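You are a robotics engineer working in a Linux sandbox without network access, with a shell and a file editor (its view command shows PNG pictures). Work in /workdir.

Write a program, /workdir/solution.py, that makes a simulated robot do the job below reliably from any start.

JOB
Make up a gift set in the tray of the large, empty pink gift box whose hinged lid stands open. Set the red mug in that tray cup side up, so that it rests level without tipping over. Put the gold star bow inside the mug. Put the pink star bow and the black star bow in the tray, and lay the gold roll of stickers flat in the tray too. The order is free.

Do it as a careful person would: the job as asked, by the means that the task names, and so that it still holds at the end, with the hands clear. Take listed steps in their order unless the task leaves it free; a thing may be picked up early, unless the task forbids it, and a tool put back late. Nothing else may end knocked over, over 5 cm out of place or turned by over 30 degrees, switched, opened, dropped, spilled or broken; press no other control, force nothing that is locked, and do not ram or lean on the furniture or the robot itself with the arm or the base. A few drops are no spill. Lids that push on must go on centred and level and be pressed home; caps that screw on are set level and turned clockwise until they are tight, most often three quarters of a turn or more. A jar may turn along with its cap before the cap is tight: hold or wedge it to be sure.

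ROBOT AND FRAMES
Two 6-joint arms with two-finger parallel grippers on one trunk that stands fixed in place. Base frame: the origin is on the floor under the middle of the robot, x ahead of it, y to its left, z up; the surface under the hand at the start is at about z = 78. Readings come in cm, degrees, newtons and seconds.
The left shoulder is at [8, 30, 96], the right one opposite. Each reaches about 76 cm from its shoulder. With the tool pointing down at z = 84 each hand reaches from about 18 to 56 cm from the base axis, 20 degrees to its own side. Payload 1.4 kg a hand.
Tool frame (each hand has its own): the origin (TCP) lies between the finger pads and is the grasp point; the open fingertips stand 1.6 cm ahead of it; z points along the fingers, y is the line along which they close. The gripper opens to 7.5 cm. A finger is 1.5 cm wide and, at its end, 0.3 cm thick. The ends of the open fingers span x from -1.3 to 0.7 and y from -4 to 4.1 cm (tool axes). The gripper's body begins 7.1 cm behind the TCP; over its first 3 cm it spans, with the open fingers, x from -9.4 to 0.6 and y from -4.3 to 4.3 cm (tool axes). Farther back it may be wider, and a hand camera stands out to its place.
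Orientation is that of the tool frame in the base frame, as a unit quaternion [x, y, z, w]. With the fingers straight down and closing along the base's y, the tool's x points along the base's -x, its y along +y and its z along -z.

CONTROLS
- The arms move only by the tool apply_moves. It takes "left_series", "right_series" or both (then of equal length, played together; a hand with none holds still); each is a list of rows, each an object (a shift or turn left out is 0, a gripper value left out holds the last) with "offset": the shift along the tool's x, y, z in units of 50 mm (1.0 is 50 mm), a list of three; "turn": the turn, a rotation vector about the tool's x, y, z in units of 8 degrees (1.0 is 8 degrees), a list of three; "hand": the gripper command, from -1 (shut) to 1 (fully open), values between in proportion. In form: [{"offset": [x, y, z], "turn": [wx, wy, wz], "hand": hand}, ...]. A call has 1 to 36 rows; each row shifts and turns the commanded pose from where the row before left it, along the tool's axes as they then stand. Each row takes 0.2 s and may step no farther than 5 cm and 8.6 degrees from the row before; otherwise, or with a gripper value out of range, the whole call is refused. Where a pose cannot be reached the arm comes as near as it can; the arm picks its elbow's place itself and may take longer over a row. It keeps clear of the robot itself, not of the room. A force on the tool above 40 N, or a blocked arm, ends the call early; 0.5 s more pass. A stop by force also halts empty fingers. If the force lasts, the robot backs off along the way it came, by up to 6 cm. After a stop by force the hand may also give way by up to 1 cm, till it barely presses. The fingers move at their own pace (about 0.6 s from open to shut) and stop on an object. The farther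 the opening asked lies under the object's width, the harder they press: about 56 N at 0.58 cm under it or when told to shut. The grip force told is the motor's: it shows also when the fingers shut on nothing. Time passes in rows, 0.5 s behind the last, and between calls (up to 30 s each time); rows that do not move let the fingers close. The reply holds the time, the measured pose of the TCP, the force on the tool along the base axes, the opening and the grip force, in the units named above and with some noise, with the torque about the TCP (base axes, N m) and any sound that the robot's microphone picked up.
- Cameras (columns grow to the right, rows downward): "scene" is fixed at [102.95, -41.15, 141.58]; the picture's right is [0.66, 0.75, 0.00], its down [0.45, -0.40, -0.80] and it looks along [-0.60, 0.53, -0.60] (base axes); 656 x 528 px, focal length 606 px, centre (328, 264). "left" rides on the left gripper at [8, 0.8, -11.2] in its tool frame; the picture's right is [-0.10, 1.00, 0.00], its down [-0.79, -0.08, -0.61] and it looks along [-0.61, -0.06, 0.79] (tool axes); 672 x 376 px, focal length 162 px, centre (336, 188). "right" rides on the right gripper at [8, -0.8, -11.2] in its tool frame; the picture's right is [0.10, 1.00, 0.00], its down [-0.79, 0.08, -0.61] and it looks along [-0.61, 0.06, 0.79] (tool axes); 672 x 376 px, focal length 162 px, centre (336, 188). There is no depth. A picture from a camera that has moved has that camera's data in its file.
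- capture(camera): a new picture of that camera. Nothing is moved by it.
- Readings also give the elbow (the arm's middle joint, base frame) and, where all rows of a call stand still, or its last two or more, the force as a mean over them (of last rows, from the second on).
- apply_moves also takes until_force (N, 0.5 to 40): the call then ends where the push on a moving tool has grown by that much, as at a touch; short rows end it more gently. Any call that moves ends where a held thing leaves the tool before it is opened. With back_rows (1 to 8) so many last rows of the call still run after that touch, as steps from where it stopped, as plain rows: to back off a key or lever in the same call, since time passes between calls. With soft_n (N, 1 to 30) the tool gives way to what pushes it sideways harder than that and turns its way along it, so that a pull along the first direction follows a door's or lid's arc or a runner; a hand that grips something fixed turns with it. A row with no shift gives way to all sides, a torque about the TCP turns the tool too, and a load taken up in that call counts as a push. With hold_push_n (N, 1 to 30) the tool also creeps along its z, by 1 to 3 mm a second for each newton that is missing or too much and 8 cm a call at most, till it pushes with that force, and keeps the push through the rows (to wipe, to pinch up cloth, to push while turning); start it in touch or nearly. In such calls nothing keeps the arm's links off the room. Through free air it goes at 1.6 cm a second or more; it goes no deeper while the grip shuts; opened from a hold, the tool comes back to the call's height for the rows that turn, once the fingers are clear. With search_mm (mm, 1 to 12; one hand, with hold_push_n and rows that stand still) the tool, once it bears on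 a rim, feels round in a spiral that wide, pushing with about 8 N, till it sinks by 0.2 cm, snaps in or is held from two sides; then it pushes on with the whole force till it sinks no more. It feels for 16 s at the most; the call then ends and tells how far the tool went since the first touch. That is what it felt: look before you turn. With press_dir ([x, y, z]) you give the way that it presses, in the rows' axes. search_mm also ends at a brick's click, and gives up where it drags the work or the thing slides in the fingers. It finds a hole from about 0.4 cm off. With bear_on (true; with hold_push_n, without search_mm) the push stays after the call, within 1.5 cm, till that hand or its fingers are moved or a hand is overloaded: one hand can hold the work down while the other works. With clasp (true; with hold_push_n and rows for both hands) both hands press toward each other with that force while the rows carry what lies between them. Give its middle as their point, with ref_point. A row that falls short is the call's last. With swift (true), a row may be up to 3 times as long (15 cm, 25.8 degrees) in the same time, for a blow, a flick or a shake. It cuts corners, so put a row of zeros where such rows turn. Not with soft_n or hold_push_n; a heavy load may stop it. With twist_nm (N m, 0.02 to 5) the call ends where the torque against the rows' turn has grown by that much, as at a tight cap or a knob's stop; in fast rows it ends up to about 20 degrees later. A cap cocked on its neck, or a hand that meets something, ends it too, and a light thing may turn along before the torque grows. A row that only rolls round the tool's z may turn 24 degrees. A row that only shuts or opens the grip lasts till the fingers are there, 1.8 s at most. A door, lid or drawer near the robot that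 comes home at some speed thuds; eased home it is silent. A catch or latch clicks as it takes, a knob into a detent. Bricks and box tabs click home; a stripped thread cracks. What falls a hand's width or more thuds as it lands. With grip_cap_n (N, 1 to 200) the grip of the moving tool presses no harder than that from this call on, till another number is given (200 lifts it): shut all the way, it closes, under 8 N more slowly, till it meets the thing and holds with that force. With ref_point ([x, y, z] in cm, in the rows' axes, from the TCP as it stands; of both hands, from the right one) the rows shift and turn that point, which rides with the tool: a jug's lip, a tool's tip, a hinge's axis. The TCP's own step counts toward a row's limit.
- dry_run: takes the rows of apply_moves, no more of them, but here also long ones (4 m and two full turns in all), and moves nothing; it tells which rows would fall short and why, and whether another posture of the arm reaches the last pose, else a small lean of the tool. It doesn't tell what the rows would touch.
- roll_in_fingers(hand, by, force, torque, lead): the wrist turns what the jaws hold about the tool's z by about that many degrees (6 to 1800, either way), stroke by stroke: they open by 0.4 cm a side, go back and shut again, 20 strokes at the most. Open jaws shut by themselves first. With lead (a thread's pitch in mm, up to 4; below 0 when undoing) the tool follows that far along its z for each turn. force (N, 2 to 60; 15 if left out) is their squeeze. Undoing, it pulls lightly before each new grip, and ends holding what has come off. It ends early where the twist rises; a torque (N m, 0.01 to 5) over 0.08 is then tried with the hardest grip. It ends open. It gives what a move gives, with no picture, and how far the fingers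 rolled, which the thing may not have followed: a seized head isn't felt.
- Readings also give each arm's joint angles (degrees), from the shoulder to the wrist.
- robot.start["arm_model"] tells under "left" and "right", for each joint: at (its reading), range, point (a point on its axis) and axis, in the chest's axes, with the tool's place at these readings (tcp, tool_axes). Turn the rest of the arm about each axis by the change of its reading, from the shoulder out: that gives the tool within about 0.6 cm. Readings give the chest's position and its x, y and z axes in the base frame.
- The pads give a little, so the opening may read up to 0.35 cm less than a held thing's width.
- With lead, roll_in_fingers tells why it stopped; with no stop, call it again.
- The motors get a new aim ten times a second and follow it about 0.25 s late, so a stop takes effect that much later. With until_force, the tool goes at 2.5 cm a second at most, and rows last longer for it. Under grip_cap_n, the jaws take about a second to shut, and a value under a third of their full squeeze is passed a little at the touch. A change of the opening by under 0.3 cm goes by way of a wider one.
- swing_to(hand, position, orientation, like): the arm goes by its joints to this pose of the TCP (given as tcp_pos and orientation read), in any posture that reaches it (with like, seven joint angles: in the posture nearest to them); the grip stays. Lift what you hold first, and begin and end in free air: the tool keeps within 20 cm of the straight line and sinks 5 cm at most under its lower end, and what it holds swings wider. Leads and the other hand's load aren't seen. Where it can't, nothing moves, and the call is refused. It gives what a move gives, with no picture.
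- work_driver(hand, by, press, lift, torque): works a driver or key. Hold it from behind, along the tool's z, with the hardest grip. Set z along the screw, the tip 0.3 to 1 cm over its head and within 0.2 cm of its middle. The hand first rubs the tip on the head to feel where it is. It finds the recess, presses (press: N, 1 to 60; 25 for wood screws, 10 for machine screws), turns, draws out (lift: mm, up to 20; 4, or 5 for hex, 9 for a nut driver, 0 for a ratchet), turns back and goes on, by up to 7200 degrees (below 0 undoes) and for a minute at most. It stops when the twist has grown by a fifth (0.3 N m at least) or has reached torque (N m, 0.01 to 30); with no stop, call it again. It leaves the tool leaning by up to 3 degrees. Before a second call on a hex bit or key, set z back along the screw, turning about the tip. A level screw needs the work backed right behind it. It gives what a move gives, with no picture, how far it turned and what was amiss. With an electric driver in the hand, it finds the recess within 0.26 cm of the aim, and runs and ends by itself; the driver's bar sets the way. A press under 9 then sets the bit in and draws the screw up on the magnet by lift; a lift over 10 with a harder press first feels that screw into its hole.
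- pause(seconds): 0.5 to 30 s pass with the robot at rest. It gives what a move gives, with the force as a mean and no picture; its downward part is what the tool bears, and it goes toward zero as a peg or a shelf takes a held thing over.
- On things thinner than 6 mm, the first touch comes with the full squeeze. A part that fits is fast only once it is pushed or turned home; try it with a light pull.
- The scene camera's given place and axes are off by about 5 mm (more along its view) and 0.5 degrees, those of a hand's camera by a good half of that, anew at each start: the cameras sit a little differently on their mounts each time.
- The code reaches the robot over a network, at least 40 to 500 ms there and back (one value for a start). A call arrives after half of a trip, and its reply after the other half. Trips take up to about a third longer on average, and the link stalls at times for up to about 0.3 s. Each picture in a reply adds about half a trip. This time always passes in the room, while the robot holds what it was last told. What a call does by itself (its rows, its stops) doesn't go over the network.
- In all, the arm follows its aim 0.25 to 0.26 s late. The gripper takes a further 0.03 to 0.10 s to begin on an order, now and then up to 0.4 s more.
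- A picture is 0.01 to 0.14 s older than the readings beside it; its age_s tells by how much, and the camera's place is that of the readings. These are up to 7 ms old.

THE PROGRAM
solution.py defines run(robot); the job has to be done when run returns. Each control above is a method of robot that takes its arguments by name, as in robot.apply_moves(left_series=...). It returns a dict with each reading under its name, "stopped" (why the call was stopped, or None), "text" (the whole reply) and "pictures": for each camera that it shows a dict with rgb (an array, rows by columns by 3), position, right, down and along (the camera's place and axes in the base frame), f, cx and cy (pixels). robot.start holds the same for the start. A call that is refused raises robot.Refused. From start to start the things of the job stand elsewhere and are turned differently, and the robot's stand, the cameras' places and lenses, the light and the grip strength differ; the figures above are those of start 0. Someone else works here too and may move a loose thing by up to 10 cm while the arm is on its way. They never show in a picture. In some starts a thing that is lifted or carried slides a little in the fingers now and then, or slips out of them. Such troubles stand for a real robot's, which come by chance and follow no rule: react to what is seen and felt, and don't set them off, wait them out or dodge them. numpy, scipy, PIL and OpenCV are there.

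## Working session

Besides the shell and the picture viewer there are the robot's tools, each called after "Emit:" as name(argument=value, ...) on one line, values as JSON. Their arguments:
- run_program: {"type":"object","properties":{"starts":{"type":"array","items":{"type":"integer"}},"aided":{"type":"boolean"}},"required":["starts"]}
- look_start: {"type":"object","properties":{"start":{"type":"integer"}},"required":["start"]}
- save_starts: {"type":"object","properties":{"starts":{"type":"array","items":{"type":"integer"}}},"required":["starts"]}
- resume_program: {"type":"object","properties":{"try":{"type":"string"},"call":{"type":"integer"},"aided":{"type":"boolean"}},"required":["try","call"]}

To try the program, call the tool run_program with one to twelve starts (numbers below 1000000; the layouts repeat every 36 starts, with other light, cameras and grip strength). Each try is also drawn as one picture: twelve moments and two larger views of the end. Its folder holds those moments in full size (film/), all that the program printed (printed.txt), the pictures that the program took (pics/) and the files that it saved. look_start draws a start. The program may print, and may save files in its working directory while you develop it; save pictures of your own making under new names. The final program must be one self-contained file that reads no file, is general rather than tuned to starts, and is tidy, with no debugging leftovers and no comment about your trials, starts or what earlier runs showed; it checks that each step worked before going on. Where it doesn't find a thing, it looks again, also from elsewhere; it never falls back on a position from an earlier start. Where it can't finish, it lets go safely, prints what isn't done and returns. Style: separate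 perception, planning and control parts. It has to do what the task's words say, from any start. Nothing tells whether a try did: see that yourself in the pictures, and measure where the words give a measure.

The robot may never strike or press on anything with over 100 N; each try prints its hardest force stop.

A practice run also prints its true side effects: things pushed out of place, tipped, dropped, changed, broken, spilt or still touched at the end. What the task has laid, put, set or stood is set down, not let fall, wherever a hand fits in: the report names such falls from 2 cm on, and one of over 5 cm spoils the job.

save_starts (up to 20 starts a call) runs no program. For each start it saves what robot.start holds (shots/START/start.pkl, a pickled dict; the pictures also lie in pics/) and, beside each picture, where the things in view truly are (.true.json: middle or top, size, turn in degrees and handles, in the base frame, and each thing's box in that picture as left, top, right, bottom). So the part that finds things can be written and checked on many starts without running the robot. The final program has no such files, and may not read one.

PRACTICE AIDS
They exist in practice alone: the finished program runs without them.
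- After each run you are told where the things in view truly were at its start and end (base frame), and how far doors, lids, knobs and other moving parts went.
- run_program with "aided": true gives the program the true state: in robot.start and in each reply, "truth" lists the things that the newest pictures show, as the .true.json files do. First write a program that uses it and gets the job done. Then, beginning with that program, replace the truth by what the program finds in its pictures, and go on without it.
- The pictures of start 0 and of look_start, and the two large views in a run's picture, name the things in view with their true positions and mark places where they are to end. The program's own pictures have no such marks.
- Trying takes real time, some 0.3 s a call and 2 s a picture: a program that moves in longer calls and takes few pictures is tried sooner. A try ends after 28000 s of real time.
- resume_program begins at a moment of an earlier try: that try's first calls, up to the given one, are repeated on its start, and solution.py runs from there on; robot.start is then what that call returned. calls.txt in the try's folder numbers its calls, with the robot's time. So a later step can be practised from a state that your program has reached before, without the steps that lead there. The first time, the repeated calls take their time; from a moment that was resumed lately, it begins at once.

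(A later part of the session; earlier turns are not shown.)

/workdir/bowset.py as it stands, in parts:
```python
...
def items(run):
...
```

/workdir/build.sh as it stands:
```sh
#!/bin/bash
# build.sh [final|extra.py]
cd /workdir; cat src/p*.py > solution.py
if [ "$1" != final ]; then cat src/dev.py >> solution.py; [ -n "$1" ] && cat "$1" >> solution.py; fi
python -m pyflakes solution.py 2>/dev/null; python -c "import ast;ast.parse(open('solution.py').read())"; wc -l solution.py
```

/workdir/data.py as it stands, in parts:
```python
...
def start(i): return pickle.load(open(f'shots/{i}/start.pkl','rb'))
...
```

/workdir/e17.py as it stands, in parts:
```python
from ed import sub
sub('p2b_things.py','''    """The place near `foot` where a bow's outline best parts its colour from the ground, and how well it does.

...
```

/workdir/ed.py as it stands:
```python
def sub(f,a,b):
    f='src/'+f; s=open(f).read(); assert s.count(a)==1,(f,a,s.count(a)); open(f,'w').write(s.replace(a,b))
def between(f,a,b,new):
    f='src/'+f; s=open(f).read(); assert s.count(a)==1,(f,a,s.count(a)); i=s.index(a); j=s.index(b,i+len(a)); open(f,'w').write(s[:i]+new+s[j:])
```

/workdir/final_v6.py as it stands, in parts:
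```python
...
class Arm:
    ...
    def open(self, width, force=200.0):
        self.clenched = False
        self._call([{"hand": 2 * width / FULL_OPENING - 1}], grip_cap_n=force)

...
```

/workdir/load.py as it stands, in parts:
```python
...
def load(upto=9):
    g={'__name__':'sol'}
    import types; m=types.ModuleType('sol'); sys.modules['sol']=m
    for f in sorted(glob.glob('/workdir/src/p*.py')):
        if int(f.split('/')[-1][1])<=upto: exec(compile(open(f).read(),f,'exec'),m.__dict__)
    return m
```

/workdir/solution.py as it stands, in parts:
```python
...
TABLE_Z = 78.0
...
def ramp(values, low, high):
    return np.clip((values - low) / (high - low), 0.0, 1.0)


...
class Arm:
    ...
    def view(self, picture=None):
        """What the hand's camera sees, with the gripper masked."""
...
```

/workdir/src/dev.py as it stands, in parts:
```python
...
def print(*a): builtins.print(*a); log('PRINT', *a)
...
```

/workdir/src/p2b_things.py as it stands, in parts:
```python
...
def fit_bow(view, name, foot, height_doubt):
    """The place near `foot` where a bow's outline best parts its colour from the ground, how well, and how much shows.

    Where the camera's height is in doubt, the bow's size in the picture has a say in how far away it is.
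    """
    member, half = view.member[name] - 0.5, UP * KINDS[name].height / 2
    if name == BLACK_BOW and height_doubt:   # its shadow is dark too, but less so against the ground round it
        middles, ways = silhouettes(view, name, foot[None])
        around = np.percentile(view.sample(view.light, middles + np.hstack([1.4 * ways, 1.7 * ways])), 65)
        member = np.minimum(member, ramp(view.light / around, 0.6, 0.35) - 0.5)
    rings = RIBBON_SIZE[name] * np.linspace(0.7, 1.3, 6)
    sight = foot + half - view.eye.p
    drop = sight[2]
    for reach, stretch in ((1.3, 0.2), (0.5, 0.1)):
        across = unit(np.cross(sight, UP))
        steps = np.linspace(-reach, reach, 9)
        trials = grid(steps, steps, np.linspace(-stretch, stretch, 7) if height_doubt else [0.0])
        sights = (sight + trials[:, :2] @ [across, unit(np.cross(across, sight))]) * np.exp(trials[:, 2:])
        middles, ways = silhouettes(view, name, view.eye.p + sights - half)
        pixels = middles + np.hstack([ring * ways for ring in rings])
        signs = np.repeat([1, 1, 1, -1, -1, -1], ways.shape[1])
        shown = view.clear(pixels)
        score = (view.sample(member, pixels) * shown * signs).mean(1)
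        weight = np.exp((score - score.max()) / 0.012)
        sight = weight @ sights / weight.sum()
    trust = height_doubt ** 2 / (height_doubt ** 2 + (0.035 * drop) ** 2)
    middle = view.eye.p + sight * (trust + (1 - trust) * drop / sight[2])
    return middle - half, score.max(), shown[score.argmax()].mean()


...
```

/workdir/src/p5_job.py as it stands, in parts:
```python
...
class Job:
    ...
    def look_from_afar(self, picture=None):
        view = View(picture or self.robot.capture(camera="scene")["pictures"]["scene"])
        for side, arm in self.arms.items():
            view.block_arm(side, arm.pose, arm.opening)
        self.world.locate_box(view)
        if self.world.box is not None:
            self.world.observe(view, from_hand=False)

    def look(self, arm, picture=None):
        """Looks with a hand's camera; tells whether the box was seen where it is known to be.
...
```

```bash
cd /workdir && sed -n 1,58p src/p5_job.py; cat > off8.py <<'E'
import pickle,json,glob,sys,numpy as np,importlib.util
from PIL import Image
np.set_printoptions(suppress=True,precision=2,linewidth=200)
spec=importlib.util.spec_from_file_location('S',sys.argv[1]); S=importlib.util.module_from_spec(spec); sys.modules['S']=S; spec.loader.exec_module(S)
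for n in sys.argv[2:]:
    class R: start=pickle.load(open(f'shots/{n}/start.pkl','rb'))
    job=S.Job(R)
    job.look_from_afar(R.start['pictures']['scene'])
    for s,a in job.arms.items(): job.look(a,R.start['pictures'][s])
    print(n,job.world.box.p,{k:v.p for k,v in job.world.things.items()})
    for f in sorted(glob.glob(f'runs/069_start{n}/pics/*.png'))[3:]:
        c=json.load(open(f[:-4]+'.json')); side=f[:-4].split('_')[-1]; k=int(f.split('/')[-1][:3])
        if not (k<20 or (side!='scene' and c['position'][0]<19 and c['position'][1]>5 and c['position'][1]<22 and k>100)): continue
        c['rgb']=np.array(Image.open(f).convert('RGB'))
        if side=='scene': job.look_from_afar(c); continue
        a=job.arms[side]; sure=job.look(a,c); b=job.world.things.get(S.BLACK_BOW)
        print(' ',k,side,np.array(c['position']),'sure',sure,'shift',a.calibration.shift,'twist',a.calibration.twist,'bow',b and b.p)
E
python3 off8.py final_v6.py 1124 1160 1196 1088
```

```text
# ======================================================================================
# The job
# ======================================================================================

MOST_STEPS = 36
MOST_SEARCHES = 5
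MOST_MISSES = 3
DEEP_PINCH = 0.53   # the opening from which the pads lie well along the curve of the mug's wall
WIDE_PINCH = 6.8    # the opening from which a pinch across the whole mug holds
WIDE_PINCH_FORCE = 30.0
PARKING_SWINGS = (45.0, 80.0)
BEARING_LOOKS = ((0.0, 0.0), (-20.0, 35.0), (20.0, -35.0))   # swing from the box's bearing, yaw
LOOKOUTS = [(swing, radius) for radius in (30.0, 46.0) for swing in (-15.0, -55.0, 25.0)]


class Job:
    def __init__(self, robot):
        self.robot = robot
        self.world = World()
        self.arms = {side: Arm(robot, side) for side in SIDES}
        self.grip = None
        self.searches = 0

    def run(self):
        pictures = self.robot.start["pictures"]
        self.look_from_afar(pictures["scene"])
        for side, arm in self.arms.items():
            self.look(arm, pictures[side])
        for _ in range(MOST_STEPS):
            try:
                if not self.step():
                    break
            except Setback as setback:
                print("Setback:", setback)
                self.recover()
        for arm in self.arms.values():
            self.attempt(self.park, arm)
        self.report()

    def report(self):
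        undone = self.world.undone()
        print("Not done: " + ", ".join(undone) if undone else "The gift set is made up.")
        for name in sorted(self.world.dropped.difference(undone)):
            print(f"The {name} fell into its place and was not set down.")

    def step(self):
        """Does the next thing that is due; tells whether there is any use in going on."""
        world = self.world
        if not world.undone():
            self.inspect()
            return bool(world.undone())
        if world.missing() and self.searches == 0:
            self.search()
        if world.fallen and self.rescue_mug():
            return True
        move = None
1124 [ 61.97 -13.57  78.  ] {'red mug': array([50.95, 17.3 , 78.  ]), 'gold roll of stickers': array([ 30.14, -23.58,  77.72]), 'pink star bow': array([30.39, 13.46, 77.96]), 'gold star bow': array([29.74, 29.62, 77.78])}
  18 left [ 27.34  24.55 108.38] sure True shift [-0.03  0.38 -0.21] twist [-0.38 -2.94  3.52] bow None
  148 left [ 14.64  15.03 105.15] sure False shift [-0.03  0.38 -0.21] twist [-0.38 -2.94  3.52] bow [19.01 14.79 77.31]
  151 left [14.3  16.38 95.69] sure False shift [-0.03  0.38 -0.21] twist [-0.38 -2.94  3.52] bow [19.93 14.79 75.65]
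  164 left [ 14.23  14.33 105.08] sure True shift [-0.01  0.04 -0.13] twist [-0.96 -2.27  3.66] bow [18.99 14.68 77.31]
  166 left [13.77 14.14 95.5 ] sure False shift [-0.01  0.04 -0.13] twist [-0.96 -2.27  3.66] bow [19.29 14.49 76.59]
  182 right [ 14.94  14.44 103.55] sure False shift [ 0.49  0.06 -0.4 ] twist [-4.34  0.16  1.55] bow [20.83 13.23 74.94]
  184 right [15.76 14.56 94.87] sure False shift [ 0.49  0.06 -0.4 ] twist [-4.34  0.16  1.55] bow [20.83 13.23 74.94]
  245 left [ 14.25  15.8  104.57] sure False shift [-0.01  0.04 -0.13] twist [-0.96 -2.27  3.66] bow [19.77 14.5  75.59]
  248 left [14.04 15.83 95.45] sure False shift [-0.01  0.04 -0.13] twist [-0.96 -2.27  3.66] bow [20.1  14.45 75.46]
  272 left [ 13.85  14.08 104.49] sure True shift [-0.07 -0.12 -0.16] twist [-0.92 -2.1   4.11] bow [19.12 14.55 77.24]
  274 left [13.74 14.36 96.  ] sure True shift [-0.01 -0.11  0.11] twist [-0.64 -2.16  3.9 ] bow [19.12 14.55 77.24]
1160 [ 63.05 -15.33  78.  ] {'red mug': array([52.21, 15.81, 78.  ]), 'gold roll of stickers': array([ 31.17, -25.23,  77.66]), 'black star bow': array([20.34, 12.97, 78.  ]), 'pink star bow': array([31.42, 11.56, 77.94]), 'gold star bow': array([30.76, 27.97, 77.84])}
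  7 left [ 19.82  30.8  101.27] sure True shift [ 1.   -1.25  0.01] twist [-0.6  -2.97  3.58] bow [19.72 13.5  78.07]
  9 left [19.63 31.14 92.81] sure True shift [ 1.26 -1.57 -0.02] twist [-0.5  -3.    3.27] bow [19.87 13.33 78.06]
  119 left [ 13.6   13.65 104.97] sure True shift [ 1.01 -1.62 -0.13] twist [-0.83 -2.31  3.76] bow [19.91 13.06 77.94]
  123 left [13.68 14.79 96.46] sure True shift [ 1.47 -1.78 -0.12] twist [-0.56 -2.79  3.42] bow [20.88 12.88 77.41]
1196 [ 62.52 -13.78  78.  ] {'red mug': array([51.5 , 16.88, 78.  ]), 'gold star bow': array([30.16, 29.34, 77.82]), 'black star bow': array([19.55, 15.07, 78.  ]), 'pink star bow': array([30.85, 13.06, 77.98]), 'gold roll of stickers': array([ 30.74, -23.78,  77.69])}
  7 left [ 20.82  33.63 101.55] sure False shift [0.44 0.08 0.05] twist [-0.59 -3.13  3.96] bow [19.36 15.06 78.64]
  10 left [20.9  33.74 93.02] sure False shift [0.44 0.08 0.05] twist [-0.59 -3.13  3.96] bow [19.35 15.51 78.67]
  124 left [ 14.25  15.32 104.9 ] sure False shift [0.44 0.08 0.05] twist [-0.59 -3.13  3.96] bow [19.46 14.44 77.75]
  128 left [14.18 16.56 95.56] sure False shift [0.44 0.08 0.05] twist [-0.59 -3.13  3.96] bow [19.46 14.44 77.75]
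  132 left [15.79 15.89 93.98] sure False shift [0.44 0.08 0.05] twist [-0.59 -3.13  3.96] bow [19.54 14.43 77.5 ]
  135 left [14.63 16.16 94.74] sure False shift [0.44 0.08 0.05] twist [-0.59 -3.13  3.96] bow [19.3  14.37 77.83]
1088 [ 61.83 -14.65  78.  ] {'red mug': array([50.88, 16.29, 78.  ]), 'gold roll of stickers': array([ 29.89, -24.61,  77.78]), 'gold star bow': array([29.38, 28.47, 77.72]), 'pink star bow': array([30.19, 12.22, 77.94])}
  11 left [ 21.94  37.85 100.02] sure True shift [-0.41 -0.77 -0.02] twist [-0.82 -2.73  3.61] bow [18.69 14.08 77.93]
  13 left [22.32 38.09 91.21] sure False shift [-0.41 -0.77 -0.02] twist [-0.82 -2.73  3.61] bow [18.45 13.84 77.77]
  132 left [ 14.17  13.6  104.98] sure True shift [-0.31 -0.97 -0.17] twist [-0.92 -2.37  3.92] bow [18.62 13.6  77.64]
  135 left [13.72 14.62 96.44] sure True shift [-0.01 -1.35 -0.23] twist [-0.88 -2.36  3.89] bow [19.07 13.27 77.63]
```

```bash
cd /workdir && PYTHONPATH=. python3 - <<'E'
from ed import sub
sub('p2b_things.py','''    Where the camera's height is in doubt, the bow's size in the picture has a say in how far away it is.
''','''    Where the camera's height is in doubt, the size of a bow in full view has a say in how far away it is,
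    short of putting it deeper under the table than the hand's readings can be off.
''')
sub('p2b_things.py','''    trust = height_doubt ** 2 / (height_doubt ** 2 + (0.035 * drop) ** 2)
    middle = view.eye.p + sight * (trust + (1 - trust) * drop / sight[2])
    return middle - half, score.max(), shown[score.argmax()].mean()
''','''    shown = shown[score.argmax()].mean()
    trust = ramp(shown, 0.6, 0.9) * height_doubt ** 2 / (height_doubt ** 2 + (0.035 * drop) ** 2)
    change = max(trust * (sight[2] - drop), TABLE_Z - max(height_doubt, 0.7) - foot[2])
    return view.eye.p + sight * (drop + change) / sight[2] - half, score.max(), shown
''')
E
grep -n "fit_bow(" src/p*.py; ./build.sh final && python3 off8.py solution.py 1124 1160 1196 1088 | cut -c1-150; diff solution.py final_v6.py
```

```text
src/p2b_things.py:153:def fit_bow(view, name, foot, height_doubt):
src/p2c_world.py:291:            foot, score, shown = fit_bow(view, name, foot, doubt)
2557 solution.py
1124 [ 61.97 -13.57  78.  ] {'red mug': array([50.95, 17.3 , 78.  ]), 'gold roll of stickers': array([ 30.14, -23.58,  77.72]), 'pink star bow': array
  18 left [ 27.34  24.55 108.38] sure True shift [-0.03  0.38 -0.21] twist [-0.38 -2.94  3.52] bow None
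  148 left [ 14.64  15.03 105.15] sure False shift [-0.03  0.38 -0.21] twist [-0.38 -2.94  3.52] bow [18.95 14.8  77.72]
  151 left [14.3  16.38 95.69] sure False shift [-0.03  0.38 -0.21] twist [-0.38 -2.94  3.52] bow [19.5  14.95 77.2 ]
  164 left [ 14.23  14.33 105.08] sure True shift [-0.01  0.04 -0.13] twist [-0.96 -2.27  3.66] bow [19.03 14.68 77.36]
  166 left [13.77 14.14 95.5 ] sure False shift [-0.01  0.04 -0.13] twist [-0.96 -2.27  3.66] bow [18.99 14.48 77.36]
  182 right [ 14.94  14.44 103.55] sure False shift [ 0.49  0.06 -0.4 ] twist [-4.34  0.16  1.55] bow [20.32 13.26 77.2 ]
  184 right [15.76 14.56 94.87] sure False shift [ 0.49  0.06 -0.4 ] twist [-4.34  0.16  1.55] bow [20.32 13.26 77.2 ]
  245 left [ 14.25  15.8  104.57] sure False shift [-0.01  0.04 -0.13] twist [-0.96 -2.27  3.66] bow [19.42 14.58 77.2 ]
  248 left [14.04 15.83 95.45] sure False shift [-0.01  0.04 -0.13] twist [-0.96 -2.27  3.66] bow [19.46 14.59 77.2 ]
  272 left [ 13.85  14.08 104.49] sure True shift [-0.07 -0.12 -0.16] twist [-0.92 -2.1   4.11] bow [19.04 14.54 77.35]
  274 left [13.74 14.36 96.  ] sure True shift [-0.01 -0.11  0.11] twist [-0.64 -2.16  3.9 ] bow [19.04 14.54 77.35]
1160 [ 63.05 -15.33  78.  ] {'red mug': array([52.21, 15.81, 78.  ]), 'gold roll of stickers': array([ 31.17, -25.23,  77.66]), 'black star bow': arra
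  7 left [ 19.82  30.8  101.27] sure True shift [ 1.   -1.25  0.01] twist [-0.6  -2.97  3.58] bow [19.72 13.5  78.07]
  9 left [19.63 31.14 92.81] sure True shift [ 1.26 -1.57 -0.02] twist [-0.5  -3.    3.27] bow [19.87 13.33 78.06]
  119 left [ 13.6   13.65 104.97] sure True shift [ 1.01 -1.62 -0.13] twist [-0.83 -2.31  3.76] bow [19.91 13.06 77.94]
  123 left [13.68 14.79 96.46] sure True shift [ 1.47 -1.78 -0.12] twist [-0.56 -2.79  3.42] bow [20.88 12.88 77.41]
1196 [ 62.52 -13.78  78.  ] {'red mug': array([51.5 , 16.88, 78.  ]), 'gold star bow': array([30.16, 29.34, 77.82]), 'black star bow': array([19.55, 1
  7 left [ 20.82  33.63 101.55] sure False shift [0.44 0.08 0.05] twist [-0.59 -3.13  3.96] bow [19.36 15.06 78.64]
  10 left [20.9  33.74 93.02] sure False shift [0.44 0.08 0.05] twist [-0.59 -3.13  3.96] bow [19.35 15.51 78.67]
  124 left [ 14.25  15.32 104.9 ] sure False shift [0.44 0.08 0.05] twist [-0.59 -3.13  3.96] bow [19.43 14.44 77.89]
  128 left [14.18 16.56 95.56] sure False shift [0.44 0.08 0.05] twist [-0.59 -3.13  3.96] bow [19.43 14.44 77.89]
  132 left [15.79 15.89 93.98] sure False shift [0.44 0.08 0.05] twist [-0.59 -3.13  3.96] bow [19.53 14.43 77.54]
  135 left [14.63 16.16 94.74] sure False shift [0.44 0.08 0.05] twist [-0.59 -3.13  3.96] bow [19.37 14.35 77.6 ]
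1088 [ 61.83 -14.65  78.  ] {'red mug': array([50.88, 16.29, 78.  ]), 'gold roll of stickers': array([ 29.89, -24.61,  77.78]), 'gold star bow': array
  11 left [ 21.94  37.85 100.02] sure True shift [-0.41 -0.77 -0.02] twist [-0.82 -2.73  3.61] bow [18.69 14.1  77.95]
  13 left [22.32 38.09 91.21] sure False shift [-0.41 -0.77 -0.02] twist [-0.82 -2.73  3.61] bow [18.47 13.95 77.83]
  132 left [ 14.17  13.6  104.98] sure True shift [-0.31 -0.97 -0.17] twist [-0.92 -2.37  3.92] bow [18.61 13.59 77.8 ]
  135 left [13.72 14.62 96.44] sure True shift [-0.01 -1.35 -0.23] twist [-0.88 -2.36  3.89] bow [18.95 13.26 78.  ]
768,769c768
<     Where the camera's height is in doubt, the size of a bow in full view has a say in how far away it is,
<     short of putting it deeper under the table than the hand's readings can be off.
---
>     Where the camera's height is in doubt, the bow's size in the picture has a say in how far away it is.
791,794c790,792
<     shown = shown[score.argmax()].mean()
<     trust = ramp(shown, 0.6, 0.9) * height_doubt ** 2 / (height_doubt ** 2 + (0.035 * drop) ** 2)
<     change = max(trust * (sight[2] - drop), TABLE_Z - max(height_doubt, 0.7) - foot[2])
<     return view.eye.p + sight * (drop + change) / sight[2] - half, score.max(), shown
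---
>     trust = height_doubt ** 2 / (height_doubt ** 2 + (0.035 * drop) ** 2)
>     middle = view.eye.p + sight * (trust + (1 - trust) * drop / sight[2])
>     return middle - half, score.max(), shown[score.argmax()].mean()
```

```bash
cd /workdir && cp solution.py final_v7.py && cp -r src src_bak18
```

```text
(no output)
```

Emit:
run_program(starts=[1124,1232,1212,1214,1215,1216,1218,1221,1222,1223,1224,1226])

```text
start 1124: the program ran to its end; ended at 336 s after 228 calls; force stops 0; side effects: none; picture: runs/074_start1124/film.png
truly, at the start (base frame, cm): mug middle [52.1, 15.5, 82.7], turned -65.0 degrees; pink large magnetic gift box tray top [62.0, -14.0, 78.2], turned -92.0 degrees; star bow middle [29.6, 29.4, 78.9], turned -9.0 degrees; star bow middle [30.2, 12.8, 78.9], turned -113.0 degrees; star bow middle [18.8, 14.3, 78.9], turned -105.0 degrees; seal sticker roll middle [29.9, -23.7, 79.5], turned -167.0 degrees; cord offcut middle [31.9, -32.0, 78.2]; black rag middle [32.4, -8.0, 78.2]; ribbon spool middle [53.0, 54.0, 79.4], turned -164.0 degrees; large magnetic gift box middle [62.0, -14.0, 81.5], turned -92.0 degrees; gold magnetic gift box ribbon tab middle [70.8, 20.0, 79.3], turned to 0.0 degrees (shut -150.0, open 150.0); pink sliding gift box ribbon tab middle [73.4, 44.0, 80.3], turned to -0.0 degrees (shut -150.0, open 150.0); gold magnetic gift box lid middle [75.8, 20.0, 82.9], turned to -0.0 degrees (shut 0.0, open 125.0); magnetic gift box middle [77.0, 20.0, 80.5], turned -90.0 degrees; sliding gift box middle [51.0, 70.0, 80.2], turned -180.0 degrees; pink sliding gift box drawer middle [80.8, 44.0, 79.8], slid to -0.0 (shut 0.0, open 10.0)
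truly, at the end (base frame, cm): mug middle [57.3, -4.1, 83.0], turned -36.0 degrees; pink large magnetic gift box tray top [62.0, -14.0, 78.2], turned -92.0 degrees; star bow middle [67.6, -15.7, 79.2], turned -120.0 degrees; star bow middle [57.0, -23.0, 79.2], turned 171.0 degrees; seal sticker roll middle [54.9, -13.5, 79.8], turned 158.0 degrees; ribbon spool middle [53.0, 54.0, 79.4], turned -164.0 degrees; cord offcut middle [31.9, -32.0, 78.2]
truly, parts that move: gold magnetic gift box ribbon tab turns from -150 (shut) to 150 (open) degrees: 0 at the start, 0 to 0 on the way, 0 at the end; pink sliding gift box ribbon tab turns from -150 (shut) to 150 (open) degrees: -0 at the start, -0 to -0 on the way, -0 at the end; gold magnetic gift box lid turns from 0 (shut) to 125 (open) degrees: -0 at the start, -0 to -0 on the way, -0 at the end; pink sliding gift box drawer slides from 0 (shut) to 100 (open) mm: -0 at the start, -0 to -0 on the way, -0 at the end; pink magnetic gift box ribbon tab turns from -150 (shut) to 150 (open) degrees: 0 at the start, 0 to 0 on the way, 0 at the end; pink magnetic gift box lid turns from 0 (shut) to 125 (open) degrees: -0 at the start, -0 to -0 on the way, -0 at the end; pink large magnetic gift box lid turns from 0 (shut) to 125 (open) degrees: 125 at the start, 125 to 125 on the way, 125 at the end; pink large magnetic gift box ribbon tab turns from -150 (shut) to 150 (open) degrees: -124.6 at the start, -124.6 to -124.6 on the way, -124.6 at the end
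Setback: the right arm was stopped: stopped in row 5 (right hand): the held thing left the tool; the commanded pose is now the measured one
The gift set is made up.

start 1232: the program ran to its end; ended at 342 s after 225 calls; force stops 0; side effects: none; picture: runs/074_start1232/film.png
truly, at the start (base frame, cm): mug middle [52.1, 15.5, 82.7], turned -65.0 degrees; pink large magnetic gift box tray top [62.0, -14.0, 78.2], turned -92.0 degrees; star bow middle [29.6, 29.4, 78.9], turned -9.0 degrees; star bow middle [30.2, 12.8, 78.9], turned -113.0 degrees; star bow middle [18.8, 14.3, 78.9], turned -105.0 degrees; seal sticker roll middle [29.9, -23.7, 79.5], turned -167.0 degrees; cord offcut middle [31.9, -32.0, 78.2]; black rag middle [32.4, -8.0, 78.2]; ribbon spool middle [53.0, 54.0, 79.4], turned -164.0 degrees; large magnetic gift box middle [62.0, -14.0, 81.5], turned -92.0 degrees; gold magnetic gift box ribbon tab middle [70.8, 20.0, 79.3], turned to 0.0 degrees (shut -150.0, open 150.0); pink sliding gift box ribbon tab middle [73.4, 44.0, 80.3], turned to -0.0 degrees (shut -150.0, open 150.0); gold magnetic gift box lid middle [75.8, 20.0, 82.9], turned to -0.0 degrees (shut 0.0, open 125.0); magnetic gift box middle [77.0, 20.0, 80.5], turned -90.0 degrees; sliding gift box middle [51.0, 70.0, 80.2], turned -180.0 degrees; pink sliding gift box drawer middle [80.8, 44.0, 79.8], slid to -0.0 (shut 0.0, open 10.0)
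truly, at the end (base frame, cm): mug middle [57.5, -4.0, 83.0], turned -36.0 degrees; pink large magnetic gift box tray top [62.0, -14.0, 78.2], turned -92.0 degrees; star bow middle [70.8, -22.2, 79.2], turned -148.0 degrees; star bow middle [55.2, -23.4, 79.2], turned 165.0 degrees; seal sticker roll middle [56.7, -13.9, 79.8], turned 178.0 degrees; ribbon spool middle [53.0, 54.0, 79.4], turned -164.0 degrees; sliding gift box middle [51.0, 70.0, 80.2], turned -180.0 degrees; cord offcut middle [31.9, -32.0, 78.2]; smoothing block middle [51.0, 87.0, 79.1], turned -100.0 degrees; pink magnetic gift box lid middle [69.6, 68.0, 83.9], turned to -0.0 degrees (shut 0.0, open 125.0)
truly, parts that move: gold magnetic gift box ribbon tab turns from -150 (shut) to 150 (open) degrees: 0 at the start, 0 to 0 on the way, 0 at the end; pink sliding gift box ribbon tab turns from -150 (shut) to 150 (open) degrees: -0 at the start, -0 to -0 on the way, -0 at the end; gold magnetic gift box lid turns from 0 (shut) to 125 (open) degrees: -0 at the start, -0 to -0 on the way, -0 at the end; pink sliding gift box drawer slides from 0 (shut) to 100 (open) mm: -0 at the start, -0 to -0 on the way, -0 at the end; pink magnetic gift box ribbon tab turns from -150 (shut) to 150 (open) degrees: 0 at the start, 0 to 0 on the way, 0 at the end; pink magnetic gift box lid turns from 0 (shut) to 125 (open) degrees: -0 at the start, -0 to -0 on the way, -0 at the end; pink large magnetic gift box lid turns from 0 (shut) to 125 (open) degrees: 125 at the start, 125 to 125 on the way, 125 at the end; pink large magnetic gift box ribbon tab turns from -150 (shut) to 150 (open) degrees: -124.6 at the start, -124.6 to -124.6 on the way, -124.6 at the end
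The gift set is made up.

start 1212: the program ran to its end; ended at 317 s after 181 calls; force stops 0; side effects: none; picture: runs/074_start1212/film.png
truly, at the start (base frame, cm): mug middle [56.2, 31.0, 82.7], turned 99.0 degrees; pink large magnetic gift box tray top [72.0, -9.0, 78.2], turned -92.0 degrees; star bow middle [50.2, 43.7, 78.9], turned -98.0 degrees; star bow middle [42.3, 23.2, 78.9], turned -14.0 degrees; star bow middle [34.5, 16.1, 78.9], turned 15.0 degrees; seal sticker roll middle [54.1, -20.0, 79.5], turned 6.0 degrees; cord offcut middle [41.9, -27.0, 78.2]; black rag middle [42.4, -3.0, 78.2]; large magnetic gift box middle [72.0, -9.0, 81.5], turned -92.0 degrees
truly, at the end (base frame, cm): mug middle [67.7, 2.2, 83.0], turned 23.0 degrees; pink large magnetic gift box tray top [72.0, -9.0, 78.2], turned -92.0 degrees; star bow middle [65.9, 1.5, 79.9], turned 170.0 degrees; star bow middle [69.8, -7.0, 79.2], turned -68.0 degrees; star bow middle [64.5, -13.9, 79.2], turned -47.0 degrees; seal sticker roll middle [69.0, -19.0, 79.8], turned 4.0 degrees; cord offcut middle [41.9, -27.0, 78.2]
truly, parts that move: pink sliding gift box ribbon tab turns from -150 (shut) to 150 (open) degrees: -0 at the start, -0 to -0 on the way, -0 at the end; gold magnetic gift box ribbon tab turns from -150 (shut) to 150 (open) degrees: 0 at the start, 0 to 0 on the way, 0 at the end; gold magnetic gift box lid turns from 0 (shut) to 125 (open) degrees: -0 at the start, -0 to -0 on the way, -0 at the end; pink sliding gift box drawer slides from 0 (shut) to 100 (open) mm: -0 at the start, -0 to -0 on the way, -0 at the end; pink magnetic gift box lid turns from 0 (shut) to 125 (open) degrees: -0 at the start, -0 to -0 on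 the way, -0 at the end; pink large magnetic gift box lid turns from 0 (shut) to 125 (open) degrees: 125 at the start, 125 to 125 on the way, 125 at the end; pink large magnetic gift box ribbon tab turns from -150 (shut) to 150 (open) degrees: -124.6 at the start, -124.6 to -124.6 on the way, -124.6 at the end
The gift set is made up.

start 1214: the program ran to its end; ended at 314 s after 210 calls; force stops 0; side effects: none; picture: runs/074_start1214/film.png
truly, at the start (base frame, cm): mug middle [70.1, 29.9, 82.7], turned 13.0 degrees; pink large magnetic gift box tray top [72.0, -9.0, 78.2], turned -92.0 degrees; star bow middle [58.4, 31.6, 78.9], turned -25.0 degrees; star bow middle [35.6, 13.3, 78.9], turned 148.0 degrees; star bow middle [45.9, 32.4, 78.9], turned -9.0 degrees; seal sticker roll middle [46.9, -19.6, 79.5], turned 88.0 degrees; cord offcut middle [41.9, -27.0, 78.2]; black rag middle [42.4, -3.0, 78.2]; ribbon spool middle [63.0, 59.0, 79.4], turned -164.0 degrees; large magnetic gift box middle [72.0, -9.0, 81.5], turned -92.0 degrees; gold magnetic gift box ribbon tab middle [80.8, 25.0, 79.3], turned to 0.0 degrees (shut -150.0, open 150.0)
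truly, at the end (base frame, cm): mug middle [67.5, 1.2, 83.0], turned -22.0 degrees; pink large magnetic gift box tray top [72.0, -9.0, 78.2], turned -92.0 degrees; star bow middle [66.3, 2.1, 79.9], turned -48.0 degrees; star bow middle [69.6, -19.9, 79.2], turned 83.0 degrees; star bow middle [64.1, -13.8, 79.2], turned -120.0 degrees; seal sticker roll middle [68.1, -7.7, 79.8], turned 74.0 degrees; cord offcut middle [41.9, -27.0, 78.2]; ribbon spool middle [63.0, 59.0, 79.4], turned -164.0 degrees; sliding gift box middle [61.0, 75.0, 80.2], turned -180.0 degrees
truly, parts that move: gold magnetic gift box ribbon tab turns from -150 (shut) to 150 (open) degrees: 0 at the start, 0 to 0 on the way, 0 at the end; gold magnetic gift box lid turns from 0 (shut) to 125 (open) degrees: -0 at the start, -0 to -0 on the way, -0 at the end; pink sliding gift box drawer slides from 0 (shut) to 100 (open) mm: -0 at the start, -0 to -0 on the way, -0 at the end; pink sliding gift box ribbon tab turns from -150 (shut) to 150 (open) degrees: -0 at the start, -0 to -0 on the way, -0 at the end; pink large magnetic gift box lid turns from 0 (shut) to 125 (open) degrees: 125 at the start, 125 to 125 on the way, 125 at the end; pink magnetic gift box ribbon tab turns from -150 (shut) to 150 (open) degrees: 0 at the start, 0 to 0 on the way, 0 at the end; pink large magnetic gift box ribbon tab turns from -150 (shut) to 150 (open) degrees: -124.6 at the start, -124.6 to -124.6 on the way, -124.6 at the end
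The gift set is made up.

start 1215: the program ran to its end; ended at 258 s after 176 calls; force stops 0; side effects: none; picture: runs/074_start1215/film.png
truly, at the start (base frame, cm): mug middle [63.1, 16.8, 82.7], turned -9.0 degrees; pink large magnetic gift box tray top [72.0, -9.0, 78.2], turned -92.0 degrees; star bow middle [42.7, 32.9, 78.9], turned -54.0 degrees; star bow middle [50.2, 9.8, 78.9], turned 168.0 degrees; star bow middle [31.7, 31.6, 78.9], turned 38.0 degrees; seal sticker roll middle [47.4, -22.0, 79.5], turned -180.0 degrees; cord offcut middle [41.9, -27.0, 78.2]; black rag middle [42.4, -3.0, 78.2]; ribbon spool middle [63.0, 59.0, 79.4], turned -164.0 degrees; large magnetic gift box middle [72.0, -9.0, 81.5], turned -92.0 degrees; gold magnetic gift box ribbon tab middle [80.8, 25.0, 79.3], turned to 0.0 degrees (shut -150.0, open 150.0)
truly, at the end (base frame, cm): mug middle [67.7, 1.4, 83.0], turned -18.0 degrees; pink large magnetic gift box tray top [72.0, -9.0, 78.2], turned -92.0 degrees; star bow middle [66.3, 1.9, 79.9], turned -82.0 degrees; star bow middle [69.4, -19.7, 79.2], turned 116.0 degrees; star bow middle [65.2, -13.8, 79.2], turned -33.0 degrees; seal sticker roll middle [68.2, -7.7, 79.8], turned 170.0 degrees; cord offcut middle [41.9, -27.0, 78.2]; ribbon spool middle [63.0, 59.0, 79.4], turned -164.0 degrees; sliding gift box middle [61.0, 75.0, 80.2], turned -180.0 degrees
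truly, parts that move: gold magnetic gift box ribbon tab turns from -150 (shut) to 150 (open) degrees: 0 at the start, 0 to 0 on the way, 0 at the end; gold magnetic gift box lid turns from 0 (shut) to 125 (open) degrees: -0 at the start, -0 to -0 on the way, -0 at the end; pink large magnetic gift box lid turns from 0 (shut) to 125 (open) degrees: 125 at the start, 125 to 125 on the way, 125 at the end; pink sliding gift box ribbon tab turns from -150 (shut) to 150 (open) degrees: -0 at the start, -0 to -0 on the way, -0 at the end; pink sliding gift box drawer slides from 0 (shut) to 100 (open) mm: -0 at the start, -0 to -0 on the way, -0 at the end; pink large magnetic gift box ribbon tab turns from -150 (shut) to 150 (open) degrees: -124.6 at the start, -124.6 to -124.6 on the way, -124.6 at the end
The gift set is made up.

start 1216: the program ran to its end; ended at 242 s after 186 calls; force stops 0; side effects: none; picture: runs/074_start1216/film.png
truly, at the start (base frame, cm): mug middle [60.6, 35.5, 82.7], turned 3.0 degrees; pink large magnetic gift box tray top [72.0, 1.0, 78.2], turned -92.0 degrees; star bow middle [42.1, 48.9, 78.9], turned 89.0 degrees; star bow middle [41.8, 20.8, 78.9], turned 77.0 degrees; star bow middle [34.1, 37.4, 78.9], turned -122.0 degrees; seal sticker roll middle [48.0, -7.6, 79.5], turned 96.0 degrees; cord offcut middle [41.9, -17.0, 78.2]; black rag middle [42.4, 7.0, 78.2]; ribbon spool middle [63.0, 69.0, 79.4], turned -164.0 degrees; sliding gift box middle [61.0, 85.0, 80.2], turned -180.0 degrees
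truly, at the end (base frame, cm): mug middle [67.1, 13.2, 83.0], turned 6.0 degrees; pink large magnetic gift box tray top [72.0, 1.0, 78.2], turned -92.0 degrees; star bow middle [64.3, 13.3, 81.4], turned 102.0 degrees; star bow middle [69.7, 7.3, 79.2], turned 71.0 degrees; star bow middle [69.1, 0.3, 79.2], turned -162.0 degrees; seal sticker roll middle [68.0, -7.6, 79.8], turned 66.0 degrees; ribbon spool middle [63.0, 69.0, 79.4], turned -164.0 degrees; cord offcut middle [41.9, -17.0, 78.2]
truly, parts that move: pink sliding gift box ribbon tab turns from -150 (shut) to 150 (open) degrees: -0 at the start, -0 to -0 on the way, -0 at the end; gold magnetic gift box lid turns from 0 (shut) to 125 (open) degrees: -0 at the start, -0 to -0 on the way, -0 at the end; pink sliding gift box drawer slides from 0 (shut) to 100 (open) mm: -0 at the start, -0 to -0 on the way, -0 at the end; gold magnetic gift box ribbon tab turns from -150 (shut) to 150 (open) degrees: 0 at the start, 0 to 0 on the way, 0 at the end; pink large magnetic gift box lid turns from 0 (shut) to 125 (open) degrees: 125 at the start, 125 to 125 on the way, 125 at the end; pink large magnetic gift box ribbon tab turns from -150 (shut) to 150 (open) degrees: -124.6 at the start, -124.6 to -124.6 on the way, -124.6 at the end
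The gift set is made up.

start 1218: the program ran to its end; ended at 343 s after 215 calls; force stops 0; side effects: none; picture: runs/074_start1218/film.png
truly, at the start (base frame, cm): mug middle [71.1, 20.7, 82.7], turned -151.0 degrees; pink large magnetic gift box tray top [77.0, -14.0, 78.2], turned -92.0 degrees; star bow middle [42.6, 27.2, 78.9], turned 63.0 degrees; star bow middle [47.5, 6.8, 78.9], turned 105.0 degrees; star bow middle [35.2, 13.1, 78.9], turned 102.0 degrees; seal sticker roll middle [53.3, -21.8, 79.5], turned 87.0 degrees; cord offcut middle [46.9, -32.0, 78.2]; black rag middle [47.4, -8.0, 78.2]; ribbon spool middle [68.0, 54.0, 79.4], turned -164.0 degrees; large magnetic gift box middle [77.0, -14.0, 81.5], turned -92.0 degrees
truly, at the end (base frame, cm): mug middle [72.2, -3.4, 83.0], turned 30.0 degrees; pink large magnetic gift box tray top [77.0, -14.0, 78.2], turned -92.0 degrees; star bow middle [69.9, -4.2, 79.9], turned -136.0 degrees; star bow middle [73.5, -25.8, 79.2], turned 47.0 degrees; star bow middle [69.2, -20.0, 79.2], turned 53.0 degrees; seal sticker roll middle [72.7, -12.4, 79.8], turned 93.0 degrees; cord offcut middle [46.9, -32.0, 78.2]; ribbon spool middle [68.0, 54.0, 79.4], turned -164.0 degrees; sliding gift box middle [66.0, 70.0, 80.2], turned -180.0 degrees
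truly, parts that move: gold magnetic gift box lid turns from 0 (shut) to 125 (open) degrees: -0 at the start, -0 to -0 on the way, -0 at the end; pink sliding gift box ribbon tab turns from -150 (shut) to 150 (open) degrees: -0 at the start, -0 to -0 on the way, -0 at the end; pink sliding gift box drawer slides from 0 (shut) to 100 (open) mm: -0 at the start, -0 to -0 on the way, -0 at the end; pink large magnetic gift box lid turns from 0 (shut) to 125 (open) degrees: 125 at the start, 125 to 125 on the way, 125 at the end; pink large magnetic gift box ribbon tab turns from -150 (shut) to 150 (open) degrees: -124.6 at the start, -124.9 to -124.6 on the way, -124.9 at the end; gold magnetic gift box ribbon tab turns from -150 (shut) to 150 (open) degrees: 0 at the start, 0 to 0 on the way, 0 at the end; pink magnetic gift box ribbon tab turns from -150 (shut) to 150 (open) degrees: 0 at the start, 0 to 0 on the way, 0 at the end
The gift set is made up.

start 1221: the program ran to its end; ended at 413 s after 225 calls; force stops 0; side effects: none; picture: runs/074_start1221/film.png
truly, at the start (base frame, cm): mug middle [57.9, 22.0, 82.7], turned 67.0 degrees; pink large magnetic gift box tray top [72.0, -14.0, 78.2], turned -92.0 degrees; star bow middle [45.3, 14.0, 78.9], turned 83.0 degrees; star bow middle [57.4, 8.2, 78.9], turned 77.0 degrees; star bow middle [29.8, 13.7, 78.9], turned 39.0 degrees; seal sticker roll middle [45.0, -22.5, 79.5], turned -37.0 degrees; cord offcut middle [41.9, -32.0, 78.2]; black rag middle [42.4, -8.0, 78.2]; ribbon spool middle [63.0, 54.0, 79.4], turned -164.0 degrees; large magnetic gift box middle [72.0, -14.0, 81.5], turned -92.0 degrees; gold magnetic gift box ribbon tab middle [80.8, 20.0, 79.3], turned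 to 0.0 degrees (shut -150.0, open 150.0)
truly, at the end (base frame, cm): mug middle [68.1, -2.7, 83.0], turned 11.0 degrees; pink large magnetic gift box tray top [72.0, -14.0, 78.2], turned -92.0 degrees; star bow middle [69.5, -25.0, 79.2], turned 3.0 degrees; star bow middle [64.8, -18.9, 79.2], turned -31.0 degrees; seal sticker roll middle [68.0, -12.5, 79.8], turned -73.0 degrees; cord offcut middle [41.9, -32.0, 78.2]
truly, parts that move: gold magnetic gift box ribbon tab turns from -150 (shut) to 150 (open) degrees: 0 at the start, 0 to 0 on the way, 0 at the end; gold magnetic gift box lid turns from 0 (shut) to 125 (open) degrees: -0 at the start, -0 to -0 on the way, -0 at the end; pink sliding gift box ribbon tab turns from -150 (shut) to 150 (open) degrees: -0 at the start, -0 to -0 on the way, -0 at the end; pink sliding gift box drawer slides from 0 (shut) to 100 (open) mm: -0 at the start, -0 to -0 on the way, -0 at the end; pink large magnetic gift box lid turns from 0 (shut) to 125 (open) degrees: 125 at the start, 125 to 125 on the way, 125 at the end; pink large magnetic gift box ribbon tab turns from -150 (shut) to 150 (open) degrees: -124.6 at the start, -124.6 to -124.6 on the way, -124.6 at the end
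Setback: the gold star bow is not where it was
The gift set is made up.

start 1222: the program ran to its end; ended at 342 s after 236 calls; force stops 0; side effects: none; picture: runs/074_start1222/film.png
truly, at the start (base frame, cm): mug middle [65.9, 8.3, 82.7], turned 75.0 degrees; pink large magnetic gift box tray top [67.0, -19.0, 78.2], turned -92.0 degrees; star bow middle [39.2, 26.3, 78.9], turned -105.0 degrees; star bow middle [29.1, 11.9, 78.9], turned -103.0 degrees; star bow middle [29.0, 20.8, 78.9], turned -172.0 degrees; seal sticker roll middle [34.3, -27.4, 79.5], turned -105.0 degrees; cord offcut middle [36.9, -37.0, 78.2]; black rag middle [37.4, -13.0, 78.2]; ribbon spool middle [58.0, 49.0, 79.4], turned -164.0 degrees; large magnetic gift box middle [67.0, -19.0, 81.5], turned -92.0 degrees; sliding gift box middle [56.0, 65.0, 80.2], turned -180.0 degrees; pink sliding gift box ribbon tab middle [78.4, 39.0, 80.3], turned to -0.0 degrees (shut -150.0, open 150.0); gold magnetic gift box lid middle [80.8, 15.0, 82.9], turned to -0.0 degrees (shut 0.0, open 125.0); pink magnetic gift box ribbon tab middle [68.3, 63.0, 79.6], turned to 0.0 degrees (shut -150.0, open 150.0)
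truly, at the end (base frame, cm): mug middle [70.7, -28.5, 83.0], turned -1.0 degrees; pink large magnetic gift box tray top [67.0, -19.0, 78.2], turned -92.0 degrees; star bow middle [68.3, -28.4, 79.9], turned -176.0 degrees; star bow middle [59.5, -29.7, 79.2], turned 178.0 degrees; star bow middle [62.7, -21.2, 79.2], turned 114.0 degrees; seal sticker roll middle [63.5, -12.1, 79.8], turned -73.0 degrees; cord offcut middle [36.9, -37.0, 78.2]; sliding gift box middle [56.0, 65.0, 80.2], turned -180.0 degrees; ribbon spool middle [58.0, 49.0, 79.4], turned -164.0 degrees; smoothing block middle [56.0, 82.0, 79.1], turned -100.0 degrees
truly, parts that move: pink sliding gift box ribbon tab turns from -150 (shut) to 150 (open) degrees: -0 at the start, -0 to -0 on the way, -0 at the end; gold magnetic gift box lid turns from 0 (shut) to 125 (open) degrees: -0 at the start, -0 to -0 on the way, -0 at the end; pink magnetic gift box ribbon tab turns from -150 (shut) to 150 (open) degrees: 0 at the start, 0 to 0 on the way, 0 at the end; gold magnetic gift box ribbon tab turns from -150 (shut) to 150 (open) degrees: 0 at the start, 0 to 0 on the way, 0 at the end; pink large magnetic gift box lid turns from 0 (shut) to 125 (open) degrees: 125 at the start, 125 to 125 on the way, 125 at the end; pink large magnetic gift box ribbon tab turns from -150 (shut) to 150 (open) degrees: -124.6 at the start, -124.6 to -124.6 on the way, -124.6 at the end; pink sliding gift box drawer slides from 0 (shut) to 100 (open) mm: -0 at the start, -0 to -0 on the way, -0 at the end; pink magnetic gift box lid turns from 0 (shut) to 125 (open) degrees: -0 at the start, -0 to -0 on the way, -0 at the end
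Setback: the red mug slipped out
The gift set is made up.

start 1223: the program ran to its end; ended at 283 s after 193 calls; force stops 0; side effects: none; picture: runs/074_start1223/film.png
truly, at the start (base frame, cm): mug middle [52.1, 21.1, 82.7], turned -87.0 degrees; pink large magnetic gift box tray top [67.0, -14.0, 78.2], turned -92.0 degrees; star bow middle [30.5, 27.2, 78.9], turned -118.0 degrees; star bow middle [28.5, 17.9, 78.9], turned 115.0 degrees; star bow middle [42.7, 20.8, 78.9], turned -70.0 degrees; seal sticker roll middle [31.8, -23.8, 79.5], turned 145.0 degrees; cord offcut middle [36.9, -32.0, 78.2]; black rag middle [37.4, -8.0, 78.2]; ribbon spool middle [58.0, 54.0, 79.4], turned -164.0 degrees; large magnetic gift box middle [67.0, -14.0, 81.5], turned -92.0 degrees; gold magnetic gift box ribbon tab middle [75.8, 20.0, 79.3], turned to 0.0 degrees (shut -150.0, open 150.0); pink sliding gift box ribbon tab middle [78.4, 44.0, 80.3], turned to -0.0 degrees (shut -150.0, open 150.0); gold magnetic gift box lid middle [80.8, 20.0, 82.9], turned to -0.0 degrees (shut 0.0, open 125.0); sliding gift box middle [56.0, 70.0, 80.2], turned -180.0 degrees; magnetic gift box middle [82.0, 20.0, 80.5], turned -90.0 degrees
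truly, at the end (base frame, cm): mug middle [62.8, -4.9, 83.0], turned -44.0 degrees; pink large magnetic gift box tray top [67.0, -14.0, 78.2], turned -92.0 degrees; star bow middle [64.3, -23.1, 79.2], turned 76.0 degrees; star bow middle [72.3, -23.8, 79.2], turned -98.0 degrees; seal sticker roll middle [63.2, -13.9, 79.8], turned 155.0 degrees; cord offcut middle [36.9, -32.0, 78.2]; sliding gift box middle [56.0, 70.0, 80.2], turned -180.0 degrees; ribbon spool middle [58.0, 54.0, 79.4], turned -164.0 degrees; smoothing block middle [56.0, 87.0, 79.1], turned -100.0 degrees
truly, parts that move: gold magnetic gift box ribbon tab turns from -150 (shut) to 150 (open) degrees: 0 at the start, 0 to 0 on the way, 0 at the end; pink sliding gift box ribbon tab turns from -150 (shut) to 150 (open) degrees: -0 at the start, -0 to -0 on the way, -0 at the end; gold magnetic gift box lid turns from 0 (shut) to 125 (open) degrees: -0 at the start, -0 to -0 on the way, -0 at the end; pink sliding gift box drawer slides from 0 (shut) to 100 (open) mm: -0 at the start, -0 to -0 on the way, -0 at the end; pink large magnetic gift box lid turns from 0 (shut) to 125 (open) degrees: 125 at the start, 125 to 125 on the way, 125 at the end; pink large magnetic gift box ribbon tab turns from -150 (shut) to 150 (open) degrees: -124.6 at the start, -124.6 to -124.6 on the way, -124.6 at the end
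Setback: the right arm was stopped: stopped in row 1 (right hand): the held thing left the tool; the commanded pose is now the measured one
The gift set is made up.

start 1224: the program ran to its end; ended at 269 s after 173 calls; force stops 0; side effects: none; picture: runs/074_start1224/film.png
truly, at the start (base frame, cm): mug middle [60.0, 21.9, 82.7], turned 25.0 degrees; pink large magnetic gift box tray top [72.0, -9.0, 78.2], turned -92.0 degrees; star bow middle [40.2, 42.5, 78.9], turned 168.0 degrees; star bow middle [32.6, 16.4, 78.9], turned -68.0 degrees; star bow middle [30.4, 27.0, 78.9], turned 9.0 degrees; seal sticker roll middle [49.4, -18.6, 79.5], turned -152.0 degrees; cord offcut middle [41.9, -27.0, 78.2]; black rag middle [42.4, -3.0, 78.2]; ribbon spool middle [63.0, 59.0, 79.4], turned -164.0 degrees; large magnetic gift box middle [72.0, -9.0, 81.5], turned -92.0 degrees; gold magnetic gift box ribbon tab middle [80.8, 25.0, 79.3], turned to 0.0 degrees (shut -150.0, open 150.0)
truly, at the end (base frame, cm): mug middle [67.6, 1.6, 83.0], turned -1.0 degrees; pink large magnetic gift box tray top [72.0, -9.0, 78.2], turned -92.0 degrees; star bow middle [69.4, -19.7, 79.2], turned -139.0 degrees; star bow middle [65.3, -13.9, 79.2], turned -64.0 degrees; seal sticker roll middle [68.1, -7.8, 79.8], turned -167.0 degrees; cord offcut middle [41.9, -27.0, 78.2]; ribbon spool middle [63.0, 59.0, 79.4], turned -164.0 degrees
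truly, parts that move: gold magnetic gift box ribbon tab turns from -150 (shut) to 150 (open) degrees: 0 at the start, 0 to 0 on the way, 0 at the end; pink sliding gift box ribbon tab turns from -150 (shut) to 150 (open) degrees: -0 at the start, -0 to -0 on the way, -0 at the end; gold magnetic gift box lid turns from 0 (shut) to 125 (open) degrees: -0 at the start, -0 to -0 on the way, -0 at the end; pink sliding gift box drawer slides from 0 (shut) to 100 (open) mm: -0 at the start, -0 to -0 on the way, -0 at the end; pink large magnetic gift box lid turns from 0 (shut) to 125 (open) degrees: 125 at the start, 125 to 125 on the way, 125 at the end; pink large magnetic gift box ribbon tab turns from -150 (shut) to 150 (open) degrees: -124.6 at the start, -124.6 to -124.6 on the way, -124.6 at the end
The gift set is made up.

start 1226: the program ran to its end; ended at 307 s after 208 calls; force stops 0; side effects: none; picture: runs/074_start1226/film.png
truly, at the start (base frame, cm): mug middle [66.1, 28.6, 82.7], turned 127.0 degrees; pink large magnetic gift box tray top [72.0, -9.0, 78.2], turned -92.0 degrees; star bow middle [45.2, 24.7, 78.9], turned 160.0 degrees; star bow middle [49.3, 12.4, 78.9], turned -139.0 degrees; star bow middle [28.4, 20.2, 78.9], turned 148.0 degrees; seal sticker roll middle [52.7, -21.2, 79.5], turned -61.0 degrees; cord offcut middle [41.9, -27.0, 78.2]; black rag middle [42.4, -3.0, 78.2]; ribbon spool middle [63.0, 59.0, 79.4], turned -164.0 degrees; large magnetic gift box middle [72.0, -9.0, 81.5], turned -92.0 degrees; gold magnetic gift box ribbon tab middle [80.8, 25.0, 79.3], turned to 0.0 degrees (shut -150.0, open 150.0)
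truly, at the end (base frame, cm): mug middle [67.5, 2.4, 83.0], turned 8.0 degrees; pink large magnetic gift box tray top [72.0, -9.0, 78.2], turned -92.0 degrees; star bow middle [65.7, 1.9, 79.9], turned 59.0 degrees; star bow middle [69.0, -19.6, 79.2], turned 166.0 degrees; star bow middle [65.7, -14.1, 79.2], turned 57.0 degrees; seal sticker roll middle [67.8, -7.7, 79.8], turned -32.0 degrees; cord offcut middle [41.9, -27.0, 78.2]; ribbon spool middle [63.0, 59.0, 79.4], turned -164.0 degrees; sliding gift box middle [61.0, 75.0, 80.2], turned -180.0 degrees
truly, parts that move: gold magnetic gift box ribbon tab turns from -150 (shut) to 150 (open) degrees: 0 at the start, 0 to 0 on the way, 0 at the end; gold magnetic gift box lid turns from 0 (shut) to 125 (open) degrees: -0 at the start, -0 to -0 on the way, -0 at the end; pink sliding gift box ribbon tab turns from -150 (shut) to 150 (open) degrees: -0 at the start, -0 to -0 on the way, -0 at the end; pink sliding gift box drawer slides from 0 (shut) to 100 (open) mm: -0 at the start, -0 to -0 on the way, -0 at the end; pink large magnetic gift box lid turns from 0 (shut) to 125 (open) degrees: 125 at the start, 125 to 125 on the way, 125 at the end; pink large magnetic gift box ribbon tab turns from -150 (shut) to 150 (open) degrees: -124.6 at the start, -124.6 to -124.6 on the way, -124.6 at the end; pink magnetic gift box ribbon tab turns from -150 (shut) to 150 (open) degrees: 0 at the start, 0 to 0 on the way, 0 at the end
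The gift set is made up.
```

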